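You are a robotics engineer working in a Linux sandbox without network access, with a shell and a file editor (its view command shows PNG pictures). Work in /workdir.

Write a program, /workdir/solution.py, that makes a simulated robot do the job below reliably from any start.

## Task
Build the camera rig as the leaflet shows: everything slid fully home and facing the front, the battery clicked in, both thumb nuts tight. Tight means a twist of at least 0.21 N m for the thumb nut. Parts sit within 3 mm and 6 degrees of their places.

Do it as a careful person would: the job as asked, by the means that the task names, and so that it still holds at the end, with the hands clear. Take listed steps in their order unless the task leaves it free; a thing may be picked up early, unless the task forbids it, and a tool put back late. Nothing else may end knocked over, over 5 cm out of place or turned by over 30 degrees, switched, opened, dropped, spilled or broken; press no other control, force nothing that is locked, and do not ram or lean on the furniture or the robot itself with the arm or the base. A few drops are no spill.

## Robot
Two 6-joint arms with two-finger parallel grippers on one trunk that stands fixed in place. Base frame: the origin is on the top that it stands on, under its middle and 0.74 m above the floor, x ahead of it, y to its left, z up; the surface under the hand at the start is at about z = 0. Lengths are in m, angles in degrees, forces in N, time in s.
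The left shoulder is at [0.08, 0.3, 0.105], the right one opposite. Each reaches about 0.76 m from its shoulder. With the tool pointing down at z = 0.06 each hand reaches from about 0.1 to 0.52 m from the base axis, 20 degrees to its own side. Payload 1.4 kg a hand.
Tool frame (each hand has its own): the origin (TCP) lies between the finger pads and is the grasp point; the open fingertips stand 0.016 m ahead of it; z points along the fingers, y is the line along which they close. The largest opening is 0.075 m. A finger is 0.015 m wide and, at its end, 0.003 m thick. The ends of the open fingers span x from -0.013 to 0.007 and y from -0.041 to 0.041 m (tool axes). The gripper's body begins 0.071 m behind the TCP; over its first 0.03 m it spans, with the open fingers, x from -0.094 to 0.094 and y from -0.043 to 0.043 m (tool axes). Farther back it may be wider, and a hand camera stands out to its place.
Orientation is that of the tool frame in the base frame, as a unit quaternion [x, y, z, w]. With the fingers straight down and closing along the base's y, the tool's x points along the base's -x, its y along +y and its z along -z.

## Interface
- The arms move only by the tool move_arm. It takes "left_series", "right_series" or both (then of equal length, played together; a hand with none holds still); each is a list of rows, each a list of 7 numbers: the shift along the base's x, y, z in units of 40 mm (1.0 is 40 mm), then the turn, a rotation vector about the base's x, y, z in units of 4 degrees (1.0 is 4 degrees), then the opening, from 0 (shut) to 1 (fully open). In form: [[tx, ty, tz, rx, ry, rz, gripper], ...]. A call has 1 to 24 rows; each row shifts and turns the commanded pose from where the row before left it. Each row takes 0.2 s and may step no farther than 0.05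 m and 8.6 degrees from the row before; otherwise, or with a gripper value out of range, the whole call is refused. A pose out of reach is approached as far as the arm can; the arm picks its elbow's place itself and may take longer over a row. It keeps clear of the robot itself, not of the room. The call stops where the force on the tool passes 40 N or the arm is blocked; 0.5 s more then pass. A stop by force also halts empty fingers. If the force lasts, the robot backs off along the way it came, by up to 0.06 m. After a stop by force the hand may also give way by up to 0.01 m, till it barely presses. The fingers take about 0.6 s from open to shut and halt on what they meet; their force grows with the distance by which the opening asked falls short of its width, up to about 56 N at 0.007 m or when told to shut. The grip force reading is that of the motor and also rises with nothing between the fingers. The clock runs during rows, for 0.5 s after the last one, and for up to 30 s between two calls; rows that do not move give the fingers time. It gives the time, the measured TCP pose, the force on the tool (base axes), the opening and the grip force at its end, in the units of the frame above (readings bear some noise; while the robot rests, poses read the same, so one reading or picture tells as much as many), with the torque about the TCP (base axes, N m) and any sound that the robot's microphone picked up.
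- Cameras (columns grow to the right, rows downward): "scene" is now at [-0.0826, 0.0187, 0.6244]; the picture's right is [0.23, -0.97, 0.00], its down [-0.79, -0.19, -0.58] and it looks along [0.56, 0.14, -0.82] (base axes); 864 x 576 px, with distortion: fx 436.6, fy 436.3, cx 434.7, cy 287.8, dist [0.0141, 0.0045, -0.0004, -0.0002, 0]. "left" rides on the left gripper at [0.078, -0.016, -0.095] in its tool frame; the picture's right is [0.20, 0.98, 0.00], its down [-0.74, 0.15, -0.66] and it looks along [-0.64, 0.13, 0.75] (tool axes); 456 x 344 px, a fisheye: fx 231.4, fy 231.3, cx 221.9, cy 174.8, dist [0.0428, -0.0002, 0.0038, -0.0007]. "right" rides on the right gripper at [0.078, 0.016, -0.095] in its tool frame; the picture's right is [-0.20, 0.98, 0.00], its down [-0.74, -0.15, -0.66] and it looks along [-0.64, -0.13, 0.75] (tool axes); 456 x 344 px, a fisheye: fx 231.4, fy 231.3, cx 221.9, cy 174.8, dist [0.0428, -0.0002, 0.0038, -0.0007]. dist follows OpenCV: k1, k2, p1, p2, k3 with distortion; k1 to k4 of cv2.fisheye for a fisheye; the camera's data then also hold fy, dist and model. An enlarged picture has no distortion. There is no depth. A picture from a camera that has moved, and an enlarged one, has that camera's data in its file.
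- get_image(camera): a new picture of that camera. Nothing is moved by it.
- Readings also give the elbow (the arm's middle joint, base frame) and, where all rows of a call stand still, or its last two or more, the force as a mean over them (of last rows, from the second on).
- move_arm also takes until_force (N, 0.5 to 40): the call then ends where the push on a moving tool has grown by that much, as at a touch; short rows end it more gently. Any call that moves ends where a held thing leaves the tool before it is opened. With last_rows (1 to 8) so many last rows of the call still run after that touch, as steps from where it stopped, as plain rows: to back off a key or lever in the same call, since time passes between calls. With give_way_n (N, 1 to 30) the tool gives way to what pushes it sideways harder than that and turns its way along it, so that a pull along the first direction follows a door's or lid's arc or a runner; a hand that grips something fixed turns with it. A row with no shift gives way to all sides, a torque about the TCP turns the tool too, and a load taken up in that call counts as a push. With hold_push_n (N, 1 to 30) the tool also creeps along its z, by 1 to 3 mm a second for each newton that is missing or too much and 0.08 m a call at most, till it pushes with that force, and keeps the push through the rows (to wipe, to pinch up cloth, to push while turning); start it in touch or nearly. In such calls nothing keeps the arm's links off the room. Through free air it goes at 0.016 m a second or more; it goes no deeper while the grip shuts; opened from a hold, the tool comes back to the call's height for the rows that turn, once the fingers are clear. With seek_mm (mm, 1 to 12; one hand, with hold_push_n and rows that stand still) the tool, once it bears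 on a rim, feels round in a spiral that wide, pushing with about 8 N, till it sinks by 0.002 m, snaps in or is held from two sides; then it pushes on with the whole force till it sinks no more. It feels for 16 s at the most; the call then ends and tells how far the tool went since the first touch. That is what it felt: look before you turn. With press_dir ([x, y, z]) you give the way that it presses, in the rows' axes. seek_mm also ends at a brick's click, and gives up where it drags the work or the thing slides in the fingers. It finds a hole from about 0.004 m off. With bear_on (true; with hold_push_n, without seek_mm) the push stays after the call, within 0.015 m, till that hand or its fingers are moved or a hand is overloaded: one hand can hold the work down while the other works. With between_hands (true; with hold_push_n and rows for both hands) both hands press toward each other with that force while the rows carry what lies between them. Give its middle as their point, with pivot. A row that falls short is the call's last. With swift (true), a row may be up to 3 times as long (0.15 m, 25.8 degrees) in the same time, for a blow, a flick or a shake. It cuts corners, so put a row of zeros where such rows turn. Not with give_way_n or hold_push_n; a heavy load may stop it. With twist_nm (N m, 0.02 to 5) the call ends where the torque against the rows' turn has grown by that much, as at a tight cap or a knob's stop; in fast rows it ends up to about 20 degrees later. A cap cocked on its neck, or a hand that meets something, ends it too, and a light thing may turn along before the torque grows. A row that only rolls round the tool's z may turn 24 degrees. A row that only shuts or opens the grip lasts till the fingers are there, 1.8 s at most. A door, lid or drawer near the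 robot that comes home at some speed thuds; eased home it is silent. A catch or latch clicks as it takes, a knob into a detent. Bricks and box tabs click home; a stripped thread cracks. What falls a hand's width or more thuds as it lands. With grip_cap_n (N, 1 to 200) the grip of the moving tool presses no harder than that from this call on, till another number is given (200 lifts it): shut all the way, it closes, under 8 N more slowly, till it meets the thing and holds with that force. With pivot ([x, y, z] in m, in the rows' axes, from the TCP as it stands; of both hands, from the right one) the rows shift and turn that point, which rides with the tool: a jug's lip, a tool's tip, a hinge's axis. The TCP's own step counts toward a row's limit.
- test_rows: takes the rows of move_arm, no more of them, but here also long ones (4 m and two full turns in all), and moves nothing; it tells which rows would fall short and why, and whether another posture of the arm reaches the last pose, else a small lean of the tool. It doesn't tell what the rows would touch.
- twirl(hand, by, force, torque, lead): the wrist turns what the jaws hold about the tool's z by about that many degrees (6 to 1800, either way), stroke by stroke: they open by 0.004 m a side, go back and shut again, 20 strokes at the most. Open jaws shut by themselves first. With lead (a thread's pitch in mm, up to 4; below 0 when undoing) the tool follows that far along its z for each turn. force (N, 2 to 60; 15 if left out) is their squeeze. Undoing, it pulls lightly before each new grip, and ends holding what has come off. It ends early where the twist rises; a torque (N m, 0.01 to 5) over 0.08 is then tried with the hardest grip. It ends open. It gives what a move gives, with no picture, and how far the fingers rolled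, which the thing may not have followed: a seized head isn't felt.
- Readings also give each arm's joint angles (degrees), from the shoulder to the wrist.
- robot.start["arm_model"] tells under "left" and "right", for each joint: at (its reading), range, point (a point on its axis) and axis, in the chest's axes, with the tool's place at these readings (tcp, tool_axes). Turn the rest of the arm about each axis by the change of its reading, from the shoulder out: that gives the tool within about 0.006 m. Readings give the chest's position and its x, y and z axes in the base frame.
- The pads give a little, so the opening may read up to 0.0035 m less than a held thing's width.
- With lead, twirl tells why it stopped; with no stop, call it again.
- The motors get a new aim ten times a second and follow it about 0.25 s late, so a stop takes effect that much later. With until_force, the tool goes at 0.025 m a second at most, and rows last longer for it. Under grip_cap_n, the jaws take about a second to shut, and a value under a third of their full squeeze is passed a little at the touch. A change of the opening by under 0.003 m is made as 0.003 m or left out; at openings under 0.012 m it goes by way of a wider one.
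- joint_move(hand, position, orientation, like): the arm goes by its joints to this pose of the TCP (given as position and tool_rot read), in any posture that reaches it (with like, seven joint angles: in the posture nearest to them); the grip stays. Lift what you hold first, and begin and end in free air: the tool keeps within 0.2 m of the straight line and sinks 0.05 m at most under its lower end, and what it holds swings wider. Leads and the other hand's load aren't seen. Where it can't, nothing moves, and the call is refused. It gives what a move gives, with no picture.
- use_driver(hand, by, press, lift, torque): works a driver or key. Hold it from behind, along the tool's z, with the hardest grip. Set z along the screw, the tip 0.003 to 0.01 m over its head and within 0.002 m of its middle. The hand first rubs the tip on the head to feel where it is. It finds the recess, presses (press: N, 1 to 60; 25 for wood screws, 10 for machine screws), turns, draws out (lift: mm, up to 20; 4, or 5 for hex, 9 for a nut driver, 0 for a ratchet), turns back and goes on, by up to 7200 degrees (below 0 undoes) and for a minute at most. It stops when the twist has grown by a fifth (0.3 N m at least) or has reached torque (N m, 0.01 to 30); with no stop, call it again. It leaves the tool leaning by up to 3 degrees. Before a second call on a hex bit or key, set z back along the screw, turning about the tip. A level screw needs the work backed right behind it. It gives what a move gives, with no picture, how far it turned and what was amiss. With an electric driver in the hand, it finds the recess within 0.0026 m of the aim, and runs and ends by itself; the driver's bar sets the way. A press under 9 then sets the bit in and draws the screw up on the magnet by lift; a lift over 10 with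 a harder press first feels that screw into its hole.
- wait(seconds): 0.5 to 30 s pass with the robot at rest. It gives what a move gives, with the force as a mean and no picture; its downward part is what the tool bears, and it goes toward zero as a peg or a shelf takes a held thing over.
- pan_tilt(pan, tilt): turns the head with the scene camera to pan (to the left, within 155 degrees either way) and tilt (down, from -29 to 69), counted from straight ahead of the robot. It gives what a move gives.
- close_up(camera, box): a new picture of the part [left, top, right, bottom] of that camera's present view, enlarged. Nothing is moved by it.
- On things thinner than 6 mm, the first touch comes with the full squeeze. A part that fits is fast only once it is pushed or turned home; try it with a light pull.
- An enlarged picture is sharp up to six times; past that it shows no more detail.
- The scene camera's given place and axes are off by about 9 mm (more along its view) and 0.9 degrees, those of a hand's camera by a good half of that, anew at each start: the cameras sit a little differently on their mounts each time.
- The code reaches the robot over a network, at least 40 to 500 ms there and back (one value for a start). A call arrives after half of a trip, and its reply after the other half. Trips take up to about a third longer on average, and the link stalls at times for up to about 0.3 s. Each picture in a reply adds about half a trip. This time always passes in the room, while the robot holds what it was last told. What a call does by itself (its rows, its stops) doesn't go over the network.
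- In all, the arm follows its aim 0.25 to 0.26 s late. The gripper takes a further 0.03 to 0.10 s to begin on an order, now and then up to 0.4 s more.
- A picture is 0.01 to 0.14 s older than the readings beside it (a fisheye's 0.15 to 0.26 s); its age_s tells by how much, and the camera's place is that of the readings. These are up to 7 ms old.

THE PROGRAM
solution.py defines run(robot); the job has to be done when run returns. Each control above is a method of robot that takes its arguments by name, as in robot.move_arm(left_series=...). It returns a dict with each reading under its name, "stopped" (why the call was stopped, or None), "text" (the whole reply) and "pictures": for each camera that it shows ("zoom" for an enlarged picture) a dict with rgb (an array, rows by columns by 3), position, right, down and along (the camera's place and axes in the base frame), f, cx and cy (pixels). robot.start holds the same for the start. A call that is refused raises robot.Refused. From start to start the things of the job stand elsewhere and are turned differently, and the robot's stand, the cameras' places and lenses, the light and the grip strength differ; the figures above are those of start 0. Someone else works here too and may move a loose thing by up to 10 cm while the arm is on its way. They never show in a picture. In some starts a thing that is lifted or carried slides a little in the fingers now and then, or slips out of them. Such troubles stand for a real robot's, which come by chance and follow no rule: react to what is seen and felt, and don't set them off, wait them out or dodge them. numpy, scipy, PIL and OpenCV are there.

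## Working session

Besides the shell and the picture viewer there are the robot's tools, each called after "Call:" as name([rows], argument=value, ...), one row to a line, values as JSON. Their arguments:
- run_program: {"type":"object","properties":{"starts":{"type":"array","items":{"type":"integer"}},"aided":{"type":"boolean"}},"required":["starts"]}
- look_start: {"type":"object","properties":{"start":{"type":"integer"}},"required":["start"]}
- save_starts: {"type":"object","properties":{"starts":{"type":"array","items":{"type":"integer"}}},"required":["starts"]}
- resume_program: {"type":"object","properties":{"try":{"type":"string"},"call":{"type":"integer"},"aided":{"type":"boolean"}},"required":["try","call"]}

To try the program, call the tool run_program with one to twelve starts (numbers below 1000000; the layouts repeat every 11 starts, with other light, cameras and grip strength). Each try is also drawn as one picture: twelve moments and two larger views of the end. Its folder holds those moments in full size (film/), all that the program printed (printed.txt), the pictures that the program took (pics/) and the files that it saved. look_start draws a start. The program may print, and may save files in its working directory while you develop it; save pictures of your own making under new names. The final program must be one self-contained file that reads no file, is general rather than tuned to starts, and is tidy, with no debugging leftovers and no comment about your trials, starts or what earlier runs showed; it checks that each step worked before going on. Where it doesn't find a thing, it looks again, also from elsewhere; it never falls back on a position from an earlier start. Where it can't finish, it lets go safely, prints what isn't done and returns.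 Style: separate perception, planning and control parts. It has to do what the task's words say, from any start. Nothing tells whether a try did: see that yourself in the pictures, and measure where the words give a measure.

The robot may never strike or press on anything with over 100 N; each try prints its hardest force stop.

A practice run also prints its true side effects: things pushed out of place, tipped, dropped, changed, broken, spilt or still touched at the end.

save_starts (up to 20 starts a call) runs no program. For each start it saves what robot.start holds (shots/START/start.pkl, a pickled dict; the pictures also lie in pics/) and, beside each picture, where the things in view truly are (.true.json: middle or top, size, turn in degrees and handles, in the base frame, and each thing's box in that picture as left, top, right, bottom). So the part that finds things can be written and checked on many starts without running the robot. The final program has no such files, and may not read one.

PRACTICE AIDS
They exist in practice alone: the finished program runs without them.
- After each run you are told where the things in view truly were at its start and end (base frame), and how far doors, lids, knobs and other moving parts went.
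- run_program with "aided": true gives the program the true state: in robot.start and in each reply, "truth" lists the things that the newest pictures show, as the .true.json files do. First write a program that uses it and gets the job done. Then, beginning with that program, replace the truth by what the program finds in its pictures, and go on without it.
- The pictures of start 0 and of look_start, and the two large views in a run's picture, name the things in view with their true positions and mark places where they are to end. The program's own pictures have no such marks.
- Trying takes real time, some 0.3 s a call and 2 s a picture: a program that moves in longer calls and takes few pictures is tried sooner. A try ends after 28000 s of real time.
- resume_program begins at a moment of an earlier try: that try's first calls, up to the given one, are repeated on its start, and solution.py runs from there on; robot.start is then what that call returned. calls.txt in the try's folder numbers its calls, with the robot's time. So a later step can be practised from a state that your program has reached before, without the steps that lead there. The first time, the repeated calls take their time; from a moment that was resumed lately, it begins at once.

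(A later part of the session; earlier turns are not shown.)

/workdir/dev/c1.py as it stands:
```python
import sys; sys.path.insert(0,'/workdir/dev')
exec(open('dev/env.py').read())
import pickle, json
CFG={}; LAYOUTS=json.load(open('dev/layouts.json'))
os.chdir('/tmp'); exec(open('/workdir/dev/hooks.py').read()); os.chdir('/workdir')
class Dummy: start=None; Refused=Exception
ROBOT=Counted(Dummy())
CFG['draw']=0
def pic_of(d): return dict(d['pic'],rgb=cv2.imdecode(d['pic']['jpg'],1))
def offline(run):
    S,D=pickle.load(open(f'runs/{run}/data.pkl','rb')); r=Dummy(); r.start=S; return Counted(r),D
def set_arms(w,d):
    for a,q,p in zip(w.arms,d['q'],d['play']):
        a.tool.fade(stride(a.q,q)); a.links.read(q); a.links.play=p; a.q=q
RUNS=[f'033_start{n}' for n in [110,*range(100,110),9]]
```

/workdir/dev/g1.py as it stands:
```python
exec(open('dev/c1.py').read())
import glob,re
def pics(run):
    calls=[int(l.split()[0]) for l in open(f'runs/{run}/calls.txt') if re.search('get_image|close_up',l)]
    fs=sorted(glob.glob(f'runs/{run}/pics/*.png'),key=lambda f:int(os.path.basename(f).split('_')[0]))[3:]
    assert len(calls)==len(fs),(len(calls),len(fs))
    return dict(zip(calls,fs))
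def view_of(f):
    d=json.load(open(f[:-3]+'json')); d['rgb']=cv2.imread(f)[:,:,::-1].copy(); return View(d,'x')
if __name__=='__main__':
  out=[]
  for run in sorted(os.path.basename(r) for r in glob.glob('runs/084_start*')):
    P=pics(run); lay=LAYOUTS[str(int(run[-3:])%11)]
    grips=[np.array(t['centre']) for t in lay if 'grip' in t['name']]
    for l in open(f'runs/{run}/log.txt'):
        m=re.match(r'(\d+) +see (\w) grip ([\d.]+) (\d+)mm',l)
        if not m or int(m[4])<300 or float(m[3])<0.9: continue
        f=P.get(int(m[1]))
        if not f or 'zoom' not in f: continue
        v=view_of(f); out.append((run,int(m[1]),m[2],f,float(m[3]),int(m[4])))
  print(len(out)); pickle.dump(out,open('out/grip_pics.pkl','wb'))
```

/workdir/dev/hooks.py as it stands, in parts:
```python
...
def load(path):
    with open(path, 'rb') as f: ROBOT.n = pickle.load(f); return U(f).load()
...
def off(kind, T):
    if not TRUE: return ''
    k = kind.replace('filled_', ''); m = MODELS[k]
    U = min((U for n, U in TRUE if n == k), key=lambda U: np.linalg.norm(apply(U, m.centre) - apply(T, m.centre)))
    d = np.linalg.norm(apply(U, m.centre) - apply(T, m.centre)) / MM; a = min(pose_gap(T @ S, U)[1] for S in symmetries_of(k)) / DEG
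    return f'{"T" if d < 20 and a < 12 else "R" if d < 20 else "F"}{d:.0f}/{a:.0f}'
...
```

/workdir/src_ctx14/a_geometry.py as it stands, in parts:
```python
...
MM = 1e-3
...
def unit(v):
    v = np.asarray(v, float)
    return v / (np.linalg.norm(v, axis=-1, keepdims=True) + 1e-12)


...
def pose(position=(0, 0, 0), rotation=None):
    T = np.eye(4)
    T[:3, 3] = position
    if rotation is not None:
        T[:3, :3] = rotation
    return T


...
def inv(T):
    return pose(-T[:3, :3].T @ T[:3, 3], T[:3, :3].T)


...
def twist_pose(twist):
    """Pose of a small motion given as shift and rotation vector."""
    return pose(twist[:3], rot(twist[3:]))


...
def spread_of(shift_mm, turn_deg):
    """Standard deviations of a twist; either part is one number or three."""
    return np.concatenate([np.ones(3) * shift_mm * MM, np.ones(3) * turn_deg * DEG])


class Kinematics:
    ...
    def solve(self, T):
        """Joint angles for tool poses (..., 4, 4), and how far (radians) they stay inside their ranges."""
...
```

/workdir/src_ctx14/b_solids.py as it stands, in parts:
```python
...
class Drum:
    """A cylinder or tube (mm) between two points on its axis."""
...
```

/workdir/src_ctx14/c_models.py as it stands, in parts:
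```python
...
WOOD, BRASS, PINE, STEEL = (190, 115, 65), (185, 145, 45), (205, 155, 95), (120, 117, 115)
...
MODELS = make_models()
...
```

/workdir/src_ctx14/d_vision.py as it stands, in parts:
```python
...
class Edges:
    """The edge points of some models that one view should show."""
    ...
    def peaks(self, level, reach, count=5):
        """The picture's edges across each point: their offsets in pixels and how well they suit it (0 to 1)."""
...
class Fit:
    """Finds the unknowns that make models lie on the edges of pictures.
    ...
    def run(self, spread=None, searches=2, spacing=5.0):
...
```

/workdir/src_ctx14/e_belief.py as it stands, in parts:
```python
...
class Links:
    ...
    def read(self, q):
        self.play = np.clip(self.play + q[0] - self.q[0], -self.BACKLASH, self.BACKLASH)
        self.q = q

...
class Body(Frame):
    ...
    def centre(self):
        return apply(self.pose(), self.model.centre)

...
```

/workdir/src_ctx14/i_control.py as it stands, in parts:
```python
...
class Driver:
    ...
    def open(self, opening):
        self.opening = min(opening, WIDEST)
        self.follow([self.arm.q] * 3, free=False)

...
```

```bash
cd /workdir; cat src/i_control.py
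```

```text
# =====================================================================================
# Control: moving a soft arm with friction in its joints
# =====================================================================================

class Trouble(Exception):
    """A step did not work; it may be tried anew."""


class Driver:
    """Moves one arm. Postures are those that the joints should read; the commands lie beyond them.

    A small filter learns how far the robot's own aim lies from the reckoned one, the sag and the friction.
    """

    FRICTION = np.array([0.25, 0.45, 0.55, 0.43, 0.4, 0.38]) * DEG
    SCATTER = np.array([0.12, 0.18, 0.18, 0.18, 0.12, 0.14]) * DEG
    AIM_DOUBT = np.diag(np.concatenate([spread_of(2.5, 0.5), np.zeros(12)]) ** 2)
    ROWS = 24

    def __init__(self, world, arm):
        self.world, self.robot, self.arm, self.kinematics = world, world.robot, arm, arm.kinematics
        self.command, self.opening, self.squeeze = arm.q.copy(), WIDEST, None
        self.lean, self.sag, self.friction = np.zeros(6), np.zeros(6), self.FRICTION.copy()
        self.doubt = self.AIM_DOUBT + np.diag(np.concatenate([np.zeros(6), self.SCATTER, 0.2 * self.FRICTION]) ** 2)
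        self.force, self.moment, self.heard = np.zeros(3), np.zeros(3), ""

    def waypoints(self, commands):
        """Commanded postures, with more between those that are too far apart for one row."""
        found = [self.command]
        for q in np.clip(commands, self.kinematics.low + 0.3 * DEG, self.kinematics.high - 0.3 * DEG):
            distance, angle = pose_gap(*self.kinematics.tool(np.array([found[-1], q])))
            found += list(np.linspace(found[-1], q, int(max(distance / 0.045, angle / (7.5 * DEG))) + 2)[1:])
        return found[1:]

    def rows(self, commands):
        tools = self.kinematics.tool(np.array([self.command, *commands]))
        return np.array([[*(T[:3, 3] - before[:3, 3]) / 0.04, *rotvec(T[:3, :3] @ before[:3, :3].T) / (4 * DEG),
                          self.opening / WIDEST] for before, T in zip(tools, tools[1:])]).tolist()

    def has_lost_load(self, look):
        """Fingers that are shut feel whether their load is there; where they only cradle it, that takes a look."""
        load = self.arm.load
        if load is None or not load.grasp.fills(self.arm.width):
            return load is not None
        return look and self.opening > 0 and not self.world.look_at(self.arm.camera, load).good

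    def send(self, commands, **options):
        """Plays commanded postures. It goes on after a stop for a lost load if the load is still there."""
        hand = self.arm.hand
        while commands:
            commands = self.waypoints(commands)
            played, commands = commands[:self.ROWS], commands[self.ROWS:]
            reply = self.robot.move_arm(**{hand + "_series": self.rows(played)}, **options)
            self.world.read(reply)
            self.command, stop = played[-1], reply["stopped"] or ""
            self.force, self.moment = np.array(reply[hand + "_contact_force"]), np.array(reply[hand + "_ft_torque"])
            self.heard += "".join(line for line in reply["text"].split("\n") if line.startswith("heard"))
            alarm = re.search(r"row (\d+).*left the tool", stop)
            if stop or "out of reach" in reply["text"]:
                self.command = self.arm.q.copy()
                self.doubt += 2 * self.AIM_DOUBT
                if alarm:
                    commands = played[int(alarm[1]):] + commands
                elif stop or commands:
                    self.lean = np.zeros(6)
                    raise Trouble(f"the {hand} arm was stopped: {stop or 'out of reach'}")
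            if self.has_lost_load(bool(alarm)):
                raise Trouble(f"the {self.arm.load.kind} has slipped")

    def give(self, q, force, point):
        """How far the commands must lie beyond a posture for the hand to exert a force at a point of the tool."""
        q = q + self.arm.links.bends(q)
        lever = self.kinematics.tool(q)[:3, :3] @ point
        return self.kinematics.jacobian(q).T @ np.concatenate([force, np.cross(lever, force)]) / Kinematics.STIFFNESS

    def bearing(self, q):
        """The part of the command that carries the load."""
        load = self.arm.load
        if load is None:
            return self.sag
        return self.sag + self.give(q, 9.81 * HANDLINGS[load.kind].mass * Z, apply(load.local, load.model.centre))

    def commands(self, postures):
        found, before = [], self.arm.q
        for q in postures:
            self.lean = np.clip(self.lean + (q - before) / (0.15 * DEG), -1, 1)
            found.append(q + self.lean * self.friction + self.bearing(q))
            before = q
        return found

    def learn(self, start):
        """Takes in where the joints have come to rest in free air."""
        q, axes = self.arm.q, np.eye(6)
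        axes[3:, 3:] = self.kinematics.tool(q)[:3, :3]
        slopes = np.hstack([np.linalg.solve(self.kinematics.jacobian(q), axes), np.eye(6), np.diag(self.lean)])
        sliding = (np.abs(self.lean) > 0.99) & (np.abs(q - start) > 0.1 * DEG)
        noise = np.diag(np.where(sliding, self.SCATTER, self.friction) ** 2)
        miss = self.command - self.lean * self.friction - self.bearing(q) - q
        if miss @ np.linalg.solve(slopes @ self.doubt @ slopes.T + noise, miss) > 40:
            self.doubt += self.AIM_DOUBT
        gain = self.doubt @ slopes.T @ np.linalg.inv(slopes @ self.doubt @ slopes.T + noise)
        step = gain @ miss
        self.doubt -= gain @ slopes @ self.doubt
        self.command = self.command - slopes[:, :6] @ step[:6]
        self.sag, self.friction = self.sag + step[6:12], self.friction + step[12:]

    def forget(self, travel):
        """The sag that was learnt in one place holds less in the next."""
        keep = np.ones(18)
        keep[6:12] = math.exp(-travel / 0.12 - 0.05)
        self.sag = self.sag * keep[6:12]
        self.doubt = self.doubt * np.outer(keep, keep) + np.diag((1 - keep ** 2) * np.tile(1.3 * self.SCATTER, 3) ** 2)

    def follow(self, postures, free=True):
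        """Passes through postures, one a row; free tells that nothing is touched at the end."""
        start = self.arm.q
        if free:
            self.forget(stride(start, postures[-1]))
        commands = self.commands(postures)
        self.send(commands + commands[-1:])
        distance, angle = pose_gap(*self.kinematics.tool(np.array([postures[-1], self.arm.q])))
        if free and (distance > 0.025 or angle > 7 * DEG):
            self.doubt += 4 * self.AIM_DOUBT
            self.retreat(np.array([start, *postures]))
            raise Trouble(f"the {self.arm.hand} arm has met something")
        if free:
            self.learn(start)

    def retreat(self, way):
        """Takes the force off and goes back a little along a way on which the arm was held up."""
        way = way[stride(way, self.arm.q).argmin()::-1]
        self.relax()
        self.follow(list(way[:1 + np.cumprod(stride(way, way[0]) < 0.04).sum()]), free=False)

    def home_in(self, goal, onward, miss, tolerance, attempts=8):
        """Comes up to a posture till miss() is small, each joint from the side that it will go on from."""
        run_up = np.where(onward < goal, -1, 1) * np.maximum(np.abs(onward - goal), 0.3 * DEG)
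        for attempt in range(attempts):
            self.follow([goal - share * run_up for share in (0.7, 1, 1, 0.6, 0.3, 0.1, 0)], free=False)
            self.sag = self.sag + (0.8 if attempt < 2 else 0.55) * np.clip(goal - self.arm.q, -DEG, DEG)
            if miss() < tolerance * (1 + 0.1 * attempt):
                break

    def carry_on(self, changes):
        """Shifts the present command by some changes of posture, one a row."""
        commands = list(self.command + changes)
        self.send(commands + commands[-1:])

    def press(self, postures, force, point, ramp=2):
        """Passes through postures while the hand exerts a force (base axes) at a point of the tool."""
        postures = [postures[0]] * (ramp - 1) + list(postures)
        commands = [command + min(1, (i + 1) / ramp) * self.give(q, force, point)
                    for i, (q, command) in enumerate(zip(postures, self.commands(postures)))]
        self.send(commands + commands[-1:])

    def bear_down(self, force, point):
        """Builds up a strong force for a moment. The arm yields so far under it that the call may be stopped."""
        q = self.arm.q
        give, easy = self.give(q, force, point), q + self.bearing(q)
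        gentle = min(0.7, 0.08 / pose_gap(*self.kinematics.tool(np.array([q, q + give])))[0])
        try:
            self.send([easy + share * give for share in (*np.linspace(0, gentle, 5)[1:], gentle, 1, 1, gentle, gentle / 2, 0, 0)])
        except Trouble:
            self.relax()

    def relax(self, rows=2):
        """Takes the force off where the hand stands."""
        self.lean = np.zeros(6)
        easy = self.arm.q + self.bearing(self.arm.q)
        self.send([*np.linspace(self.command, easy, rows)[1:], easy])

    def posture(self, T):
        q, room = self.arm.posture_for(T)
        if np.min(room) < 0:
            raise Trouble(f"a pose is out of the {self.arm.hand} arm's reach")
        return q

    def first_free(self, tools):
        """The posture for the first of some tool poses that is within reach and has room, or else for the last."""
        q, room = self.arm.posture_for(np.array(tools))
        fitting = np.flatnonzero((room > 2 * DEG) & (self.space().clearance(q) > 5 * MM))
        return q[fitting[0]] if len(fitting) else self.posture(tools[-1])

    def postures_near(self, tools):
        """Postures for tool poses, kept within the joints' ranges."""
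        q = self.arm.posture_for(np.array(tools))[0]
        return list(np.clip(q, self.kinematics.low + DEG, self.kinematics.high - DEG))

    def line(self, goal, step=8 * MM):
        """Postures along the straight way to a true tool pose."""
        start = self.arm.tool.pose()
        distance, angle = pose_gap(start, goal)
        count = int(max(distance, 0.15 * angle) / step) + 1
        return self.posture(np.array([blend(start, goal, (i + 1) / count) for i in range(count)]))

    def glide(self, goal, step=8 * MM, free=True):
        self.follow(self.line(goal, step), free)

    def withdraw(self, offset):
        """Shifts the hand (base axes); where a joint is at its end, the hand leans instead."""
        postures, start = [self.arm.q], self.kinematics.tool(self.arm.q)
        for share in np.linspace(0, 1, int(np.linalg.norm(offset) / (6 * MM)) + 2)[1:]:
            postures.append(self.kinematics.nearest(pose(share * offset) @ start, postures[-1]))
        self.follow(postures[1:], free=False)

    def space(self):
        load = self.arm.load
        return Space(self.arm, self.world.obstacles(self.arm), self.world.wall,
                     self.opening if load is None else self.arm.width, None if load is None else (load.model, load.local))

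    def way_to(self, goal, demands):
        """A way to a posture that keeps the first gap and height of some that it can."""
        space = self.space()
        demands = demands or [(0.025, 0.11)] * (self.arm.load is None) + [(0.025, 0.0), (0.01, 0.0)]
        return next(filter(None, (Router(space, self.arm.q, goal, *demand).find() for demand in demands)), None)

    def travel(self, goal, demands=()):
        """Goes through free space to a posture, the slower the nearer it is to something."""
        space, way = self.space(), self.way_to(goal, demands)
        if way is None:
            raise Trouble(f"there is no free way for the {self.arm.hand} arm")
        postures = []
        for a, b in zip(way, way[1:]):
            fine = between(a, b, 4 * MM)
            along = stride(a, fine)
            pace = np.clip(4 * MM + 0.7 * space.clearance(fine), 6 * MM, 0.04)
            pace[[0, -1]] = np.minimum(pace[[0, -1]], 0.01)
            pace = np.sqrt((pace ** 2 + 0.012 * np.abs(along[:, None] - along)).min(1))
            times = np.concatenate([[0], np.cumsum(np.diff(along) / pace[1:])])
            shares = np.interp(np.linspace(0, times[-1], int(times[-1]) + 2)[1:], times, np.linspace(0, 1, len(fine)))
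            postures += list(a + shares[:, None] * (b - a))
        self.follow(postures)

    def shut(self, squeeze):
        options = {} if squeeze == self.squeeze else {"grip_cap_n": squeeze}
        self.opening, self.squeeze = 0.0, squeeze
        self.send([self.command] * 3, **options)

    def close_to(self, width):
        """Closes the fingers to a width and no farther. They make no small steps, so they open again for each try."""
        asked, self.squeeze = width - 0.4 * MM, None
        for _ in range(6):
            self.opening = width + 7 * MM
            self.send([self.command] * 2, grip_cap_n=200)
            self.opening = asked
            self.send([self.command] * 3)
            if abs(self.arm.width - width) < 0.22 * MM:
                break
            asked -= np.clip(0.6 * (self.arm.width - width), -0.25 * MM, 0.25 * MM)

    def open(self, opening):
        self.opening = min(opening, WIDEST)
        self.follow([self.arm.q] * 3, free=False)

    def park(self, demands=()):
        """Folds the arm away to its own side."""
        postures = np.array([self.arm.folded(swing) for swing in (110, 125, 95, 140)])
        if stride(postures, self.arm.q).min() > 0.03:
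            self.travel(postures[self.space().clearance(postures).argmax()], demands)


class Drivers(dict):
    """The drivers of both arms."""

    def __init__(self, world):
        super().__init__({arm: Driver(world, arm) for arm in world.arms})

    def use(self, arm):
        """An arm's driver, once the other arm is out of its way."""
        for other, driver in self.items():
            if other is not arm:
                driver.park()
        return self[arm]
```

```bash
cd /workdir; for r in runs/084_start*; do echo "== $r"; awk '/===== .*(grip|top bar|nut)/{p=1; print; next} /=====/{p=0} p&&/goes_in/{print}' $r/log.txt | awk '/=====/{printf "\n%s %s %s: ", $3,$4,"";next} {if($4=="False"){ s=$0; sub(/.*False \[\[/,"",s); sub(/\].*/,"",s); printf "(%s) ", s} else {s=$0; sub(/.*True \[\[/,"",s); sub(/\].*/,"",s); printf "IN(%s) ", s}}'; echo; done | cut -c1-330 | grep -v '^$' | grep -E '==|\) .*\(' | head -70
```

```text
== runs/084_start143
right nut : (-0.7, 0.6, 16.5) (-0.2, 0.9, 16.5) (-0.5, 1.3, 17.2) (-0.3, -0.9, 16.2) (-0.3, 2.3, 17.1) IN(0.0, -1.0, 12.4) 
== runs/084_start144
left grip : (-0.4, 1.8, 125.4) IN(-0.0, -1.1, 117.6) 
right grip : (-0.9, 2.2, 124.3) IN(0.4, 0.3, 118.5) 
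right nut : (0.8, 0.8, 17.8) (0.8, -0.4, 17.2) IN(1.0, -1.1, 11.0) 
== runs/084_start145
right grip : (-0.9, -0.4, 126.7) (-0.3, 0.0, 126.5) IN(0.8, -0.5, 117.0) 
top bar : (0.4, 0.8, 29.5) IN(-0.8, 0.4, 24.5) 
left nut : (1.4, 2.7, 17.9) IN(-0.9, 0.4, 12.9) 
right nut : (1.9, 1.5, 17.5) IN(-0.3, 0.6, 11.4) 
== runs/084_start146
left grip : (-0.4, 0.5, 124.1) IN(-0.3, 0.1, 116.8) 
right grip : (-1.9, 0.3, 124.5) IN(0.2, -0.5, 119.4) 
== runs/084_start147
left grip : (0.2, 0.7, 124.4) (-0.1, -0.1, 124.5) IN(0.6, -0.3, 117.3) 
right grip : (-1.0, 0.2, 125.5) IN(1.1, -1.2, 118.6) 
left nut : (-0.1, -0.3, 15.2) IN(0.2, -0.2, 12.2) 
== runs/084_start148
left grip : (0.8, 1.3, 125.7) (0.3, -0.5, 126.1) (1.3, -0.4, 126.5) (0.1, -0.1, 126.2) (-0.2, 0.6, 126.3) (0.8, -0.9, 126.6) (-1.5, 0.5, 126.5) (1.9, 0.8, 126.6) (-0.1, -1.6, 126.6) (-0.7, 1.9, 126.3) (2.2, -0.7, 126.6) (-1.6, -0.9, 126.5) (1.5, 2.4, 126.2) IN(1.1, -1.9, 118.0) 
right nut : (-0.5, 0.6, 18.2) IN(-0.9, -1.0, 9.1) 
== runs/084_start149
right grip : (-1.2, 0.4, 125.3) IN(-0.2, -0.1, 117.8) 
left nut : (0.3, -0.6, 15.0) IN(0.1, -0.5, 11.9) 
== runs/084_start150
right grip : (-3.2, 0.7, 125.5) (-0.3, 0.6, 124.3) (0.3, 0.2, 125.0) (-3.0, -0.6, 125.7) (-2.6, 1.3, 125.9) IN(1.0, -0.6, 117.3) 
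left nut : (-1.6, 0.7, 17.6) (-1.7, 1.2, 17.1) IN(-0.4, 1.6, 11.7) 
right nut : (-1.4, 0.6, 17.6) IN(-0.1, -0.1, 11.4) 
== runs/084_start151
left grip : (0.3, 0.0, 126.3) (0.8, 0.2, 126.3) (1.3, -0.1, 125.8) IN(-0.4, -0.9, 117.5) 
== runs/084_start152
left grip : (-2.0, -0.7, 125.0) (0.0, 0.5, 124.5) IN(1.0, -0.3, 117.9) 
right grip : (-0.8, 0.2, 126.9) (0.3, 0.1, 126.2) (0.6, -0.5, 127.2) (-1.0, -0.2, 127.1) (0.2, 0.6, 126.5) (1.6, -0.7, 126.7) (-1.7, 0.3, 127.0) (1.4, 1.3, 126.4) (-1.2, -0.8, 126.4) (-2.8, 0.9, 126.9) (3.2, -0.2, 126.0) (-5.3, -1.5, 125.6) (2.6, 1.1, 126.9) (2.4, -0.4, 125.7) 
right grip : (-1.4, 0.2, 126.8) (-2.4, 0.1, 127.2) (0.8, 0.1, 121.2) (-2.2, -1.1, 126.0) (-1.8, 0.2, 126.2) IN(1.0, -0.8, 117.8) 
== runs/084_start153
right grip : (-0.4, 0.9, 124.7) IN(0.4, 0.1, 118.0) 
right nut : (-0.2, 0.8, 17.0) IN(0.7, -0.0, 10.8) 
== runs/084_start154
left grip : (-0.0, -0.5, 121.1) IN(0.6, -1.1, 118.7) 
right nut : (-0.6, 1.5, 17.9) IN(0.9, 0.4, 11.2) 
```

```bash
cd /workdir; grep -n -B14 -m1 "goes_in 0 False \[\[-0.8, 0.2, 126.9" runs/084_start152/log.txt | cut -c1-170; grep -n -B14 -m1 "goes_in 0 False \[\[0.8, 1.3, 125.7" runs/084_start148/log.txt | cut -c1-170;
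```

```text
343-291      see r stand 1.21 665mm [-2.1 -1.3 -0.7 -0.1 0.3 0.4] 
344-291      see r grip 1.13 149mm [3.5 -0.2 3.2 -0.0 -1.9 0.0] WIDE
345-292      see s stand 1.27 580mm [-0.0 -0.0 -0.0 -0.1 -0.0 0.0] 
346-292      see s grip 1.01 157mm [-2.7 -0.5 -1.7 -0.2 3.2 0.0] 
347-294      see r stand 1.25 458mm [-1.7 0.5 0.1 0.1 0.1 0.0] 
348-294      see r grip 0.97 135mm [0.4 -0.0 0.5 -0.2 -0.3 0.0] 
349-295      see s stand 1.29 823mm [-0.0 0.0 -0.0 -0.1 -0.0 0.0] 
350-295      see s grip 0.85 152mm [-1.1 -0.9 -0.4 -0.1 0.1 -0.0] 
351-295   approach [[0.3, -0.4, 128.2]] doubt [0.5 0.4 0.6 0.3 0.5 1.1]
352-298   home_in 0.46
353-300      see r stand 1.28 414mm [0.7 -1.0 -1.0 0.0 -0.2 0.2] 
354-300      see r grip 1.00 135mm [0.3 0.1 0.3 -0.1 -0.2 0.0] 
355-301      see s stand 1.27 864mm [0.0 0.0 -0.0 -0.1 -0.0 0.0] 
356-301      see s grip 0.88 146mm [-0.7 -0.3 0.0 -0.1 0.2 -0.0] 
357:301   goes_in 0 False [[-0.8, 0.2, 126.9]] [-2.  1.  5.] w 28.6
340-306      see l stand 1.22 370mm [-0.5 0.3 0.0 -0.1 0.2 -0.1] 
341-306      see l grip 0.96 153mm [0.6 -3.2 2.9 -2.1 -0.4 0.0] WIDE
342-307      see s stand 1.24 157mm [0.2 0.1 -0.1 -0.0 0.0 -0.0] 
343-307      see s grip 1.21 169mm [0.7 2.6 -1.9 2.1 -0.2 -0.0] 
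344-309      see l stand 1.45 105mm [-0.4 -0.4 -0.2 -0.0 0.1 0.0] 
345-309      see l grip 1.02 136mm [-0.0 -0.7 0.6 -0.4 -0.1 -0.0] 
346-310      see s stand 1.37 169mm [0.1 0.1 -0.0 -0.0 0.0 -0.0] 
347-310      see s grip 1.12 170mm [0.7 0.3 -0.6 0.3 -0.2 0.0] 
348-310   approach [[-0.1, -0.3, 130.6]] doubt [0.4 0.7 0.6 0.6 0.3 1.1]
349-312   home_in 0.41
350-314      see l stand 1.47 105mm [-1.2 -0.6 -0.2 -0.1 0.1 0.0] 
351-314      see l grip 1.00 136mm [-0.1 -0.4 0.4 -0.2 0.0 -0.0] 
352-315      see s stand 1.39 165mm [0.0 0.0 -0.0 -0.0 0.0 -0.0] 
353-315      see s grip 1.10 168mm [0.4 0.9 0.0 0.2 -0.0 -0.0] 
354:315   goes_in 0 False [[0.8, 1.3, 125.7]] [0. 1. 5.] w 28.3
```

```bash
cd /workdir; python3 - <<'E'
import cv2,numpy as np
fs=[('152',n) for n in (291,292,294,295)]+[('148',n) for n in (306,307,309,310)]
ims=[]
for r,n in fs:
    im=cv2.imread(f'runs/084_start{r}/ov{n:04d}.jpg'); ims.append(cv2.resize(im,(480,480)))
cv2.imwrite('out/a.png',np.vstack([np.hstack(ims[:4]),np.hstack(ims[4:])]))
E
```

```text
(no output)
```

View /workdir/out/a.png

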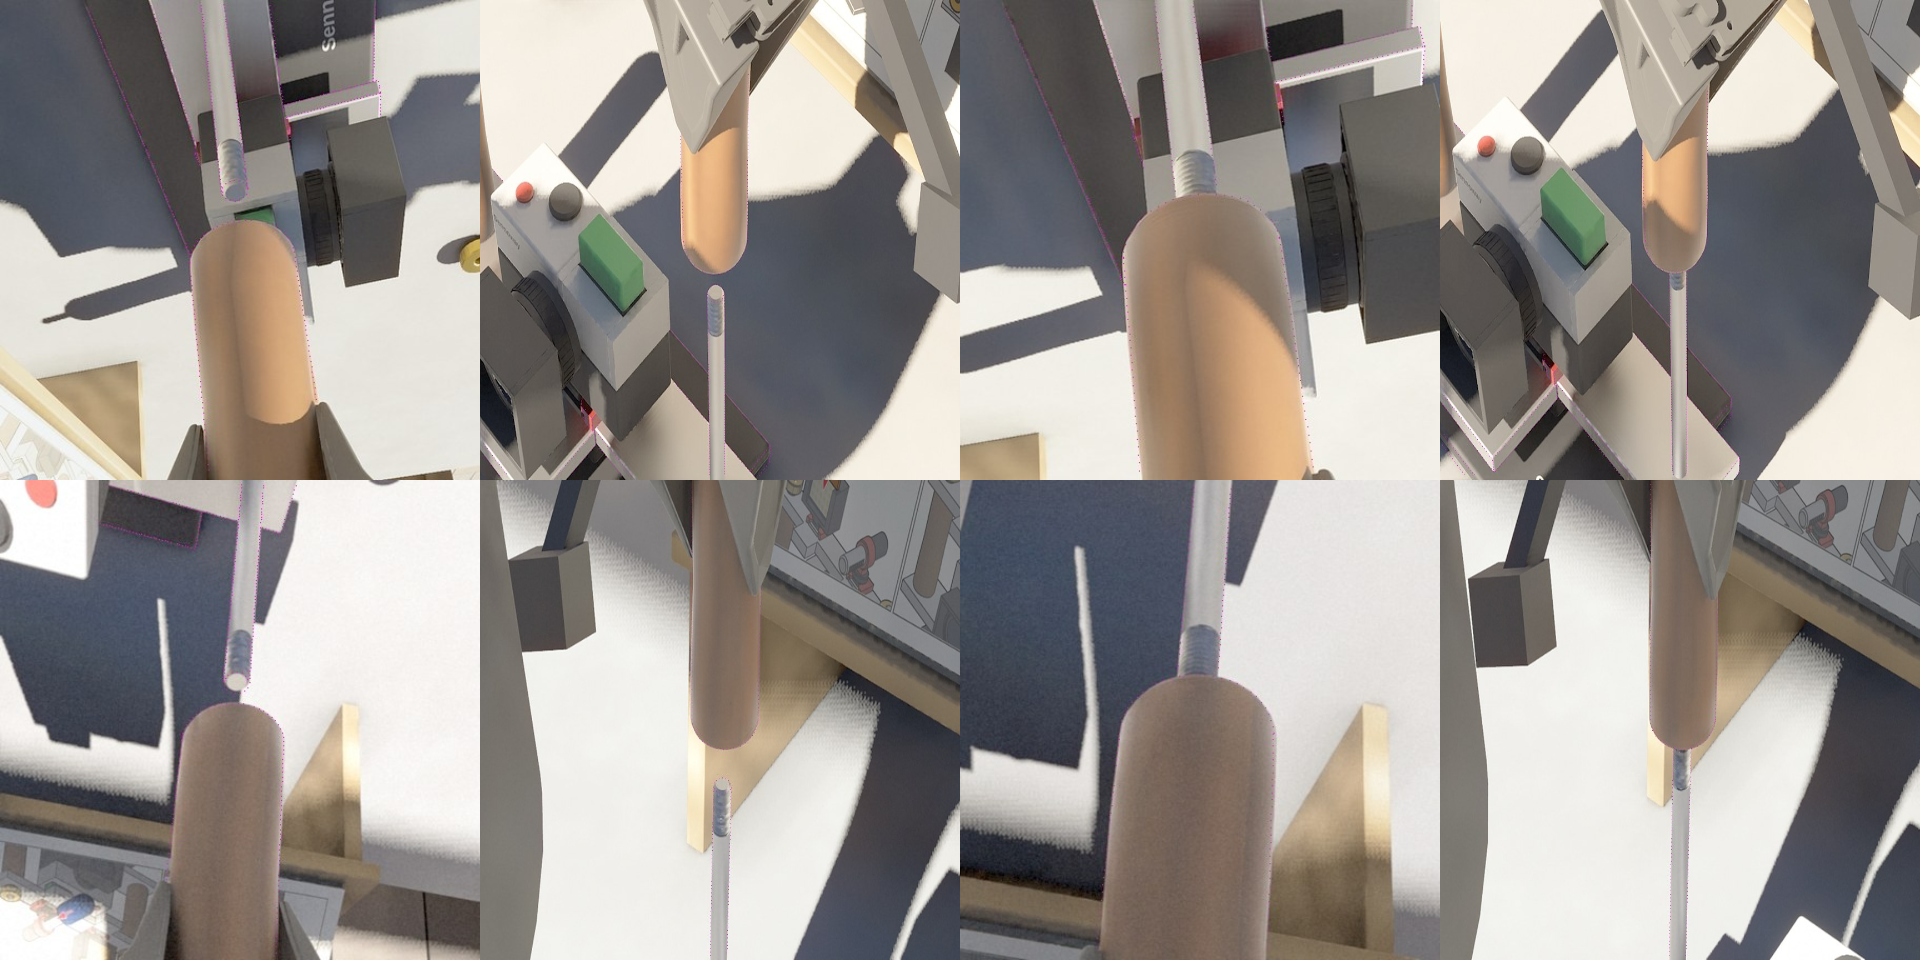

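```bash
cd /workdir; cat > dev/g3.py <<'E'
import sys
src=open('dev/g1.py').read().split("if __name__")[0]; exec(src)
class Turned(Model):
    def __init__(self, drum, heights, radii):
        super().__init__([drum]); self.heights, self.shares = np.array(heights)*MM, np.array(radii)*MM/drum.radius
    def outline(self, eye):
        sharp, rounded, tangents = super().outline(eye)
        share = np.interp(rounded[:, 2], self.heights, self.shares)[:,None]
        return sharp, rounded * (share*[1,1,0]+Z), tangents
L=pickle.load(open('out/grip_pics.pkl','rb'))
keys=[('084_start144',371),('084_start145',335),('084_start146',355),('084_start148',295),('084_start148',431),('084_start149',361),('084_start151',298),('084_start152',276)]
pts=[((208,385,108),(237,100,88)),((210,388,113),(240,92,86)),((206,394,104),(248,85,88)),((206,386,108),(232,96,84)),((198,392,110),(238,75,90)),((212,387,113),(240,88,88)),((245,387,106),(216,92,86)),((245,379,105),(207,92,86))]
V=[]
mid=pose(MODELS['grip'].centre)
def fit(v,cam,model,sp,n):
    f=Fit([v],[model],[0],lambda x:([mid@twist_pose(x)@inv(mid)@cam],[np.eye(4)]),np.diag(spread_of(6,8)**2)).run(np.diag(sp**2),searches=n,spacing=3)
    return mid@twist_pose(f.x)@inv(mid)@cam,f.score
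for k,(top,foot) in zip(keys,pts):
    e=next(e for e in L if e[:2]==k); v=view_of(e[3]); s=456/450
    P=[]
    for (u,w,d),dia in ((top,0.028),(foot,0.028)):
        z=v.f*dia/(d*s); P.append(np.array([(u*s-v.centre[0])/v.f*z,(w*s-v.centre[1])/v.f*z,z]))
    ax=unit(P[0]-P[1]); R=Rotation.align_vectors([ax],[Z])[0].as_matrix()
    V.append([v,fit(v,inv(pose((P[0]+P[1])/2-0.0475*ax,R)),MODELS['grip'],spread_of(6,8),3)[0]])
V0=[c.copy() for v,c in V]
H=np.array([0,6,13,20,28,37,47,57,67,77,87,95.]); 
for bevel in (0.4,0.9,1.4):
  Rr=np.array([13.8,14.3,14.7,14.85,14.6,14.25,14.05,14.25,14.55,14.7,14.8,14.7])
  for it in range(5):
    m=Turned(Drum((0,0,0),(0,0,95),14.5,WOOD,bore=4.8,bevel=bevel),H,Rr)
    rows=[];sc=[]
    for e in V:
        e[1],s_=fit(e[0],e[1],m,spread_of(1,1),1); sc.append(s_)
        ed=Edges(e[0],e[1],[m],[np.eye(4)],[0],3,2000); off,w=ed.peaks(0,4,3)
        w=w*np.exp(-0.5*(off/1.8)**2); j=w.argmax(1); o=off[np.arange(len(j)),j]; w=w.max(1)
        rad=unit(ed.points*[1,1,0]); g=(ed.gradient*rad).sum(1); r=np.linalg.norm(ed.points[:,:2],axis=1)
        rows+=[np.c_[ed.points[:,2]/MM,r/MM,o/g/MM,w*(np.abs(g)>0.3*np.linalg.norm(ed.gradient,axis=1)),np.abs(g)/np.linalg.norm(ed.gradient,axis=1),(rad@unit(e[1][:3,3]*[1,1,0]))]]
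    A=np.vstack(rows); outer=A[:,1]>10; flank=outer&(A[:,4]>0.93)
    B=np.array([np.interp(A[flank,0],H,np.eye(len(H))[i]) for i in range(len(H))]).T; w=A[flank,3]
    Rr=Rr+np.linalg.solve(B.T@(B*w[:,None])+2*np.eye(len(H)),B.T@(w*A[flank,2]))
  av=lambda k:round(float((A[k,2]*A[k,3]).sum()/A[k,3].sum()),2)
  print('bevel',bevel,'score',np.round(np.mean(sc),3),np.round(Rr,2).tolist())
  print('   foot rim',av(outer&(A[:,0]<2)&(A[:,5]>0.5)),'top near',av(outer&(A[:,0]>93)&(A[:,5]>0.5)),'top far',av(outer&(A[:,0]>93)&(A[:,5]<-0.5)),'bore',av(~outer))
  print('   dist change',np.round([(np.linalg.norm(e[1][:3,3])-np.linalg.norm(c[:3,3]))/MM for e,c in zip(V,V0)],1))
E
python3 dev/g3.py
```

```text
bevel 0.4 score 1.066 [14.18, 14.45, 14.73, 14.88, 14.57, 14.29, 14.1, 14.29, 14.48, 14.72, 14.78, 14.35]
   foot rim 0.0 top near 0.06 top far 0.09 bore 0.16
   dist change [0.5 0.6 0.6 0.4 0.7 0.8 0.4 0.5]
bevel 0.9 score 1.064 [14.08, 14.39, 14.65, 14.82, 14.53, 14.24, 14.05, 14.25, 14.42, 14.67, 14.72, 14.32]
   foot rim 0.01 top near 0.11 top far 0.14 bore 0.08
   dist change [-0.2 -0.1 -0.1 -0.1  0.2  0.2 -0.1 -0.2]
bevel 1.4 score 1.061 [14.04, 14.32, 14.58, 14.78, 14.48, 14.18, 13.99, 14.18, 14.36, 14.61, 14.64, 14.28]
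   foot rim 0.02 top near 0.14 top far 0.16 bore -0.01
   dist change [-1.1 -0.8 -0.8 -0.7 -0.5 -0.5 -0.6 -1. ]
```

```bash
cd /workdir; sed -n 1,316p src/f_world.py
```

```text
# =====================================================================================
# Perception: the arms, the cameras and the things, kept up to date by looking
# =====================================================================================

WIDEST = 0.075
BERTH = 0.02
NOWHERE = shift(z=-2)
INVENTORY = ("stand", "easel", "holder", "filter", "camera", "battery", "hood", "grip", "grip", "bar", "nut", "nut",
             "light", "microphone", "windshield")


def tool_reading(reply, hand):
    return pose(reply[hand + "_position"], Rotation.from_quat(reply[hand + "_tool_rot"]).as_matrix())


class Camera(Frame):
    """A camera on its mount; `wide` is a full picture of it, which tells its lens."""

    def __init__(self, belief, name, parent, local, deviations, wide):
        super().__init__(belief, parent, local, deviations)
        self.name, self.wide = name, wide

    def pixels(self, points):
        return self.wide.project(apply(inv(self.pose()), points))

    def sees(self, point, border=10):
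        return apply(inv(self.pose()), point)[2] > 0.03 and bool(self.wide.shows(self.pixels(point), border))

    def window(self, centre, radius):
        """The box in the full picture round a ball, or None if that takes about the whole picture."""
        size = self.wide.size
        pixels = self.pixels(centre + radius * np.vstack([self.pose()[:3, :2].T, -self.pose()[:3, :2].T]))
        shape = size / size[1] if self.name == "scene" else np.ones(2)
        half = max((np.ptp(pixels, axis=0) / shape).max(), size[1] / 7) * shape / 2
        if half[1] > 0.42 * size[1]:
            return None
        middle = np.clip((pixels.min(0) + pixels.max(0)) / 2, half + 1, size - half - 1)
        return [int(round(v)) for v in (*(middle - half), *(middle + half))]


class Arm:
    """What is known of one arm. Its readings place the TCP best in the middle of its field, pointing down."""

    ZEROED_AT = np.array([0, 25, 75, 80, 0, 0]) * DEG

    def __init__(self, belief, hand, start):
        self.hand, self.kinematics = hand, Kinematics(hand, start["arm_model"][hand])
        reading = tool_reading(start, hand)
        self.q, self.width, self.load = self.kinematics.solve(reading)[0], start[hand + "_gripper_width"], None
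        self.links = Links(belief, self.kinematics, self.ZEROED_AT)
        self.tool = Slack(belief, self.links)
        self.tool.expect(None, self.kinematics.tool(self.ZEROED_AT), spread_of(2.5, 90))
        self.links.read(self.q)
        wide = View(start["pictures"][hand], hand)
        self.camera = Camera(belief, hand, self.tool, inv(reading) @ wide.given, spread_of(np.array([4, 4, 7]), 0.35), wide)

    def read(self, reply):
        q = self.kinematics.measure(reply[self.hand + "_joint angles"], tool_reading(reply, self.hand))
        self.tool.fade(stride(self.q, q))
        self.links.read(q)
        self.q, self.width = q, reply[self.hand + "_gripper_width"]
        if self.load is not None:
            self.load.pressed_to = self.width

    def true_tool(self, q):
        """Where the tool truly is at these readings."""
        return self.links.footing() @ self.kinematics.tool(q + self.links.bends(q)) @ self.tool.local

    def posture_for(self, T, rough=False):
        """The readings at which the tool truly has this pose, and their room to the joints' ends."""
        q, room = self.kinematics.solve(inv(self.links.footing()) @ T @ inv(self.tool.local))
        q = q - (self.links.errors[:6] if rough else self.links.bends(q))
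        return q, np.minimum(room, np.minimum(q - self.kinematics.low, self.kinematics.high - q).min(-1))

    def tool_for(self, T):
        """The tool's pose that gives the load this pose."""
        return T @ inv(self.load.local)

    def folded(self, swing=110):
        """The posture in which the arm is drawn in, swung so many degrees to its own side."""
        return np.array([-self.kinematics.sign * swing, -25, 100, 75, 0, 0]) * DEG

    def hand_pieces(self, width):
        """Fingers and palm in the tool's axes."""
        return [(finger, shift(y=side * width / 2)) for side, finger in zip(SIDES, FINGERS)] + [(PALMS[self.hand], np.eye(4))]

    def link_piece(self, q, berth=0.0):
        rods = [Drum(a / MM, b / MM, (radius + berth) / MM, WHITE, drawn=False)
                for (a, b), radius in zip(self.kinematics.limbs(q), Kinematics.LIMB_RADII)]
        return Model(rods), inv(self.kinematics.tool(q))

    def fingers(self):
        return self.hand_pieces(self.width)[:2]

    def pieces(self, berth=0.0):
        return self.hand_pieces(self.width) + [self.link_piece(self.q, berth)]


class Sighting:
    """How well a frame's models fit one picture, and what that tells of its pose."""

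    def __init__(self, world, view, camera, frame, pieces, leeway=0.0):
        self.camera, self.seen = camera, frame.pose_in(camera)
        belief, eye = world.belief, camera.pose()
        corners = np.vstack([apply(local, model.corners) for model, local in pieces])
        centre, radius = corners.mean(0), np.linalg.norm(np.ptp(corners, axis=0)) / 2
        self.floor, self.leeway = scatter(spread_of(0.3, 0.3 * MM / radius / DEG), pose(centre)), leeway
        slopes = frame.slopes(camera)
        prior = slopes @ belief.covariance @ slopes.T + self.floor + leeway
        follow = belief.covariance @ slopes.T @ np.linalg.inv(prior)
        stray = 2.5 * math.sqrt(np.trace(prior[:3, :3]))
        others = [(other.pose(), other.slopes(None) @ follow, parts)
                  for other, parts in world.in_line(camera, frame, apply(frame.pose(), centre), radius + stray)]
        eye_follows = camera.slopes(None) @ follow

        def place(x):
            moved = eye @ twist_pose(eye_follows @ x)
            own = moved @ self.seen @ twist_pose(x)
            poses = [own @ local for _, local in pieces]
            for T, follows, parts in others:
                T = T @ twist_pose(follows @ x)
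                poses += [T @ local for _, local in parts]
            return [moved], poses

        models = [model for model, _ in pieces + [part for *_, parts in others for part in parts]]
        fit = Fit([view], models, range(len(pieces)), place, prior).run(searches=1 + (stray > 3 * MM) + (stray > 0.02))
        self.fit, self.score, self.length = fit, fit.score, sum(fit.length.values())
        self.shown = self.length > min(0.03, 1.5 * radius)
        self.good = self.shown and self.score > 0.5
        self.evidence = (self.score - 0.65) * self.length / (6 * MM)
        sharpness = np.linalg.inv(fit.covariance)
        self.information, self.pull = sharpness - fit.prior, sharpness @ fit.x

    def beats(self, other):
        """Whether this fit, which had more leeway, is clearly the better one."""
        return self.good and self.score > max(0.7, other.score + 0.06 + 0.008 / self.length) and self.length > 0.6 * other.length

    def believe(self, frame):
        frame.belief.covariance[frame.slots, frame.slots] += self.leeway
        blur = np.linalg.inv(np.eye(6) + self.information @ self.floor)
        frame.belief.update(frame, self.camera, self.seen, blur @ self.information, blur @ self.pull)


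class World:
    """Everything on the table."""

    def __init__(self, robot):
        self.robot, self.belief, self.setbacks = robot, Belief(), 0
        self.arms = [Arm(self.belief, hand, robot.start) for hand in HANDS]
        self.bodies = [Body(self.belief, kind, NOWHERE, np.zeros(6)) for kind in INVENTORY]
        self.on_table, self.mistakes = [arm.kinematics.base[:2] for arm in self.arms], []
        wide = View(robot.start["pictures"]["scene"], "scene")
        self.neck = Frame(self.belief, None, wide.given, spread_of(0.3, 0.04))
        self.scene = Camera(self.belief, "scene", self.neck, np.eye(4), spread_of(np.array([6, 6, 12]), 0.7), wide)
        self.plates = Body(self.belief, "plates", np.eye(4), spread_of(0.3, 0.03))

    @property
    def wall(self):
        """A plane just behind the easel, past which no arm goes."""
        easel = self.the("easel")
        T = easel.pose() if easel.was_seen() else flat_pose(0.8, 0, -math.pi / 2)
        return np.append(-T[:3, 1], T[:3, 1] @ T[:3, 3] + 0.2)

    def the(self, kind):
        return next(body for body in self.bodies if body.kind == kind)

    def known(self):
        return [body for body in self.bodies if not body.astray]

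    def missing(self):
        return [body for body in self.bodies if body.astray]

    def lose(self, body):
        """Marks a thing as missed, and forgets a place that was never borne out; the filter and its holder go together."""
        pair = self.the("filter"), self.the("holder")
        together = body in pair and not pair[0].tumbled and np.linalg.norm(pair[0].centre() - pair[1].centre()) < 0.04
        mistaken = (pair[1] if together else body).found_from is not None
        for missed in pair if together else [body]:
            missed.astray, missed.found_from = True, None
            if mistaken:
                self.mistakes.append((missed.kind, missed.centre()))
                missed.place(None, NOWHERE, np.zeros(6))

    def read(self, reply):
        for arm in self.arms:
            arm.read(reply)

    def loose(self):
        return [body for body in self.known() if body.kind in HANDLINGS and body.parent is None]

    def other(self, arm):
        return next(other for other in self.arms if other is not arm)

    def things(self, without=()):
        return [(POLE, np.eye(4))] + [(body.model, body.pose()) for body in self.bodies if body not in without]

    def obstacles(self, arm, without=()):
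        """Models and poses of all that an arm has to keep off."""
        other = self.other(arm)
        return self.things([arm.load, *without]) + [(model, other.tool.pose() @ local) for model, local in other.pieces(BERTH)]

    def obstacles_when_parked(self, arm, without):
        """The same once the other arm is folded away."""
        other = self.other(arm)
        model, local = other.link_piece(other.folded(), BERTH + 0.01)
        return self.things(without) + [(model, other.true_tool(other.folded()) @ local)]

    def family(self, body):
        """A thing and all that it is fitted on, from the stand up."""
        return (self.family(body.parent) if body.parent in self.bodies else []) + [body]

    def in_view(self, camera):
        """The frames, with their pieces, that a camera may show."""
        groups = [(body, body.pieces()) for body in self.known()]
        groups += [(self.plates, [(POLE, np.eye(4))])] * (camera is not self.scene)
        return groups + [(arm.tool, arm.fingers() if camera is arm.camera else arm.pieces()) for arm in self.arms]

    def screens(self, camera, without=None):
        """Models and poses of all that may hide something from a camera."""
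        return [(model, frame.pose() @ local) for frame, pieces in self.in_view(camera) if frame is not without
                for model, local in pieces]

    def in_line(self, camera, frame, centre, radius):
        """The frames, with their pieces, that a camera sees before or behind a ball."""
        eye = camera.pose()[:3, 3]

        def cone(point, size):
            return unit(point - eye), math.asin(min(1.0, size / np.linalg.norm(point - eye)))

        axis, angle = cone(centre, radius)
        for other, pieces in self.in_view(camera):
            cones = [cone(apply(other.pose() @ local, model.centre), model.radius) for model, local in pieces]
            near = [piece for piece, (way, width) in zip(pieces, cones)
                    if width > 1.5 or math.acos(np.clip(way @ axis, -1, 1)) < angle + width]
            if near and other is not frame:
                yield other, near

    def turn_head(self, pan, tilt):
        self.read(self.robot.pan_tilt(pan=float(np.clip(pan, -150, 150)), tilt=float(np.clip(tilt, -25, 68))))
        self.scene.wide = self.picture(self.scene)
        self.neck.place(None, self.scene.wide.given, spread_of(0.3, 0.04))
        return self.scene.wide

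    def face(self, point):
        way = point - self.scene.pose()[:3, 3]
        return self.turn_head(math.atan2(point[1], point[0]) / DEG, math.atan2(-way[2], math.hypot(*way[:2])) / DEG)

    def picture(self, camera, centre=None, radius=None):
        """A new picture: the full one, or a ball enlarged."""
        if camera is self.scene and centre is not None and not camera.sees(centre, 70):
            self.face(centre)
        window = None if centre is None else camera.window(centre, radius)
        if window is None:
            return View(self.robot.get_image(camera=camera.name)["pictures"][camera.name], camera.name)
        return View(self.robot.close_up(camera=camera.name, box=window)["pictures"]["zoom"], camera.name)

    def best_sighting(self, view, camera, body):
        """Fits a thing to a picture; where it does not fit well, it may have moved a little."""
        best = Sighting(self, view, camera, body, body.pieces())
        for factor, enough in ((1.0, 1.0 if body.grasp is None else 1.2), (6.0, 0.75)):
            if best.shown and best.score < enough:
                wider = Sighting(self, view, camera, body, body.pieces(), factor * body.play())
                best = wider if wider.beats(best) else best
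        return best

    def observe(self, view, camera, body):
        sighting = self.best_sighting(view, camera, body)
        if sighting.good:
            sighting.believe(body)
        return sighting

    def look(self, camera, bodies, centre=None, radius=None):
        """Takes one picture and refines these bodies by it, one after the other."""
        view = self.picture(camera, centre, radius)
        return {body: self.observe(view, camera, body) for body in bodies}

    def picture_of(self, camera, body):
        stray = 2.5 * math.sqrt(np.linalg.eigvalsh(body.doubt(camera)[:3, :3])[-1])
        return self.picture(camera, body.centre(), body.model.radius + stray + 8 * MM)

    def look_at(self, camera, body):
        return self.observe(self.picture_of(camera, body), camera, body)

    def look_at_load(self, arm):
        """Looks how a load lies in the fingers, and tells whether it was seen. It may have swung round between the pads."""
        def evidence(angle):
            body.local = pads @ turn(Y, angle * DEG) @ inv(pads) @ local
            sightings = [Sighting(self, view, camera, body, body.pieces(), 2 * body.play()) for camera, view in views]
            return sum(sighting.evidence for sighting in sightings if sighting.shown) + 4 * (angle == 0)

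        body, local, pads = arm.load, arm.load.local, pose(arm.load.grasp.pinch.contact())
        view = self.picture_of(arm.camera, body)
        sighting = self.best_sighting(view, arm.camera, body)
        if sighting.good and sighting.score > 1.0:
            sighting.believe(body)
            return True
        middle = apply(arm.tool.pose(), pads[:3, 3])
        radius = np.linalg.norm(body.centre() - middle) + body.model.radius + 0.015
        views = [(camera, self.picture(camera, middle, radius)) for camera in (arm.camera, self.scene)]
        angle = max(range(-100, 101, 20), key=evidence)
        if evidence(angle) < 2:
            body.local = local
            return False
        if angle:
            body.loosen(spread_of([4, 0.3, 4], [1, 10, 1]), inv(body.local) @ pads)
        return any([self.observe(view, camera, body).good for camera, view in views])

    def find_mount(self, arm):
        """Learns where a hand's camera sits from the open fingers that it shows."""
        view = self.picture(arm.camera, apply(arm.tool.pose(), [-0.005, 0, 0]), 0.058)
        sighting = Sighting(self, view, arm.camera, arm.tool, arm.fingers())
        if sighting.good:
            sighting.believe(arm.tool)
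        return sighting.good
```

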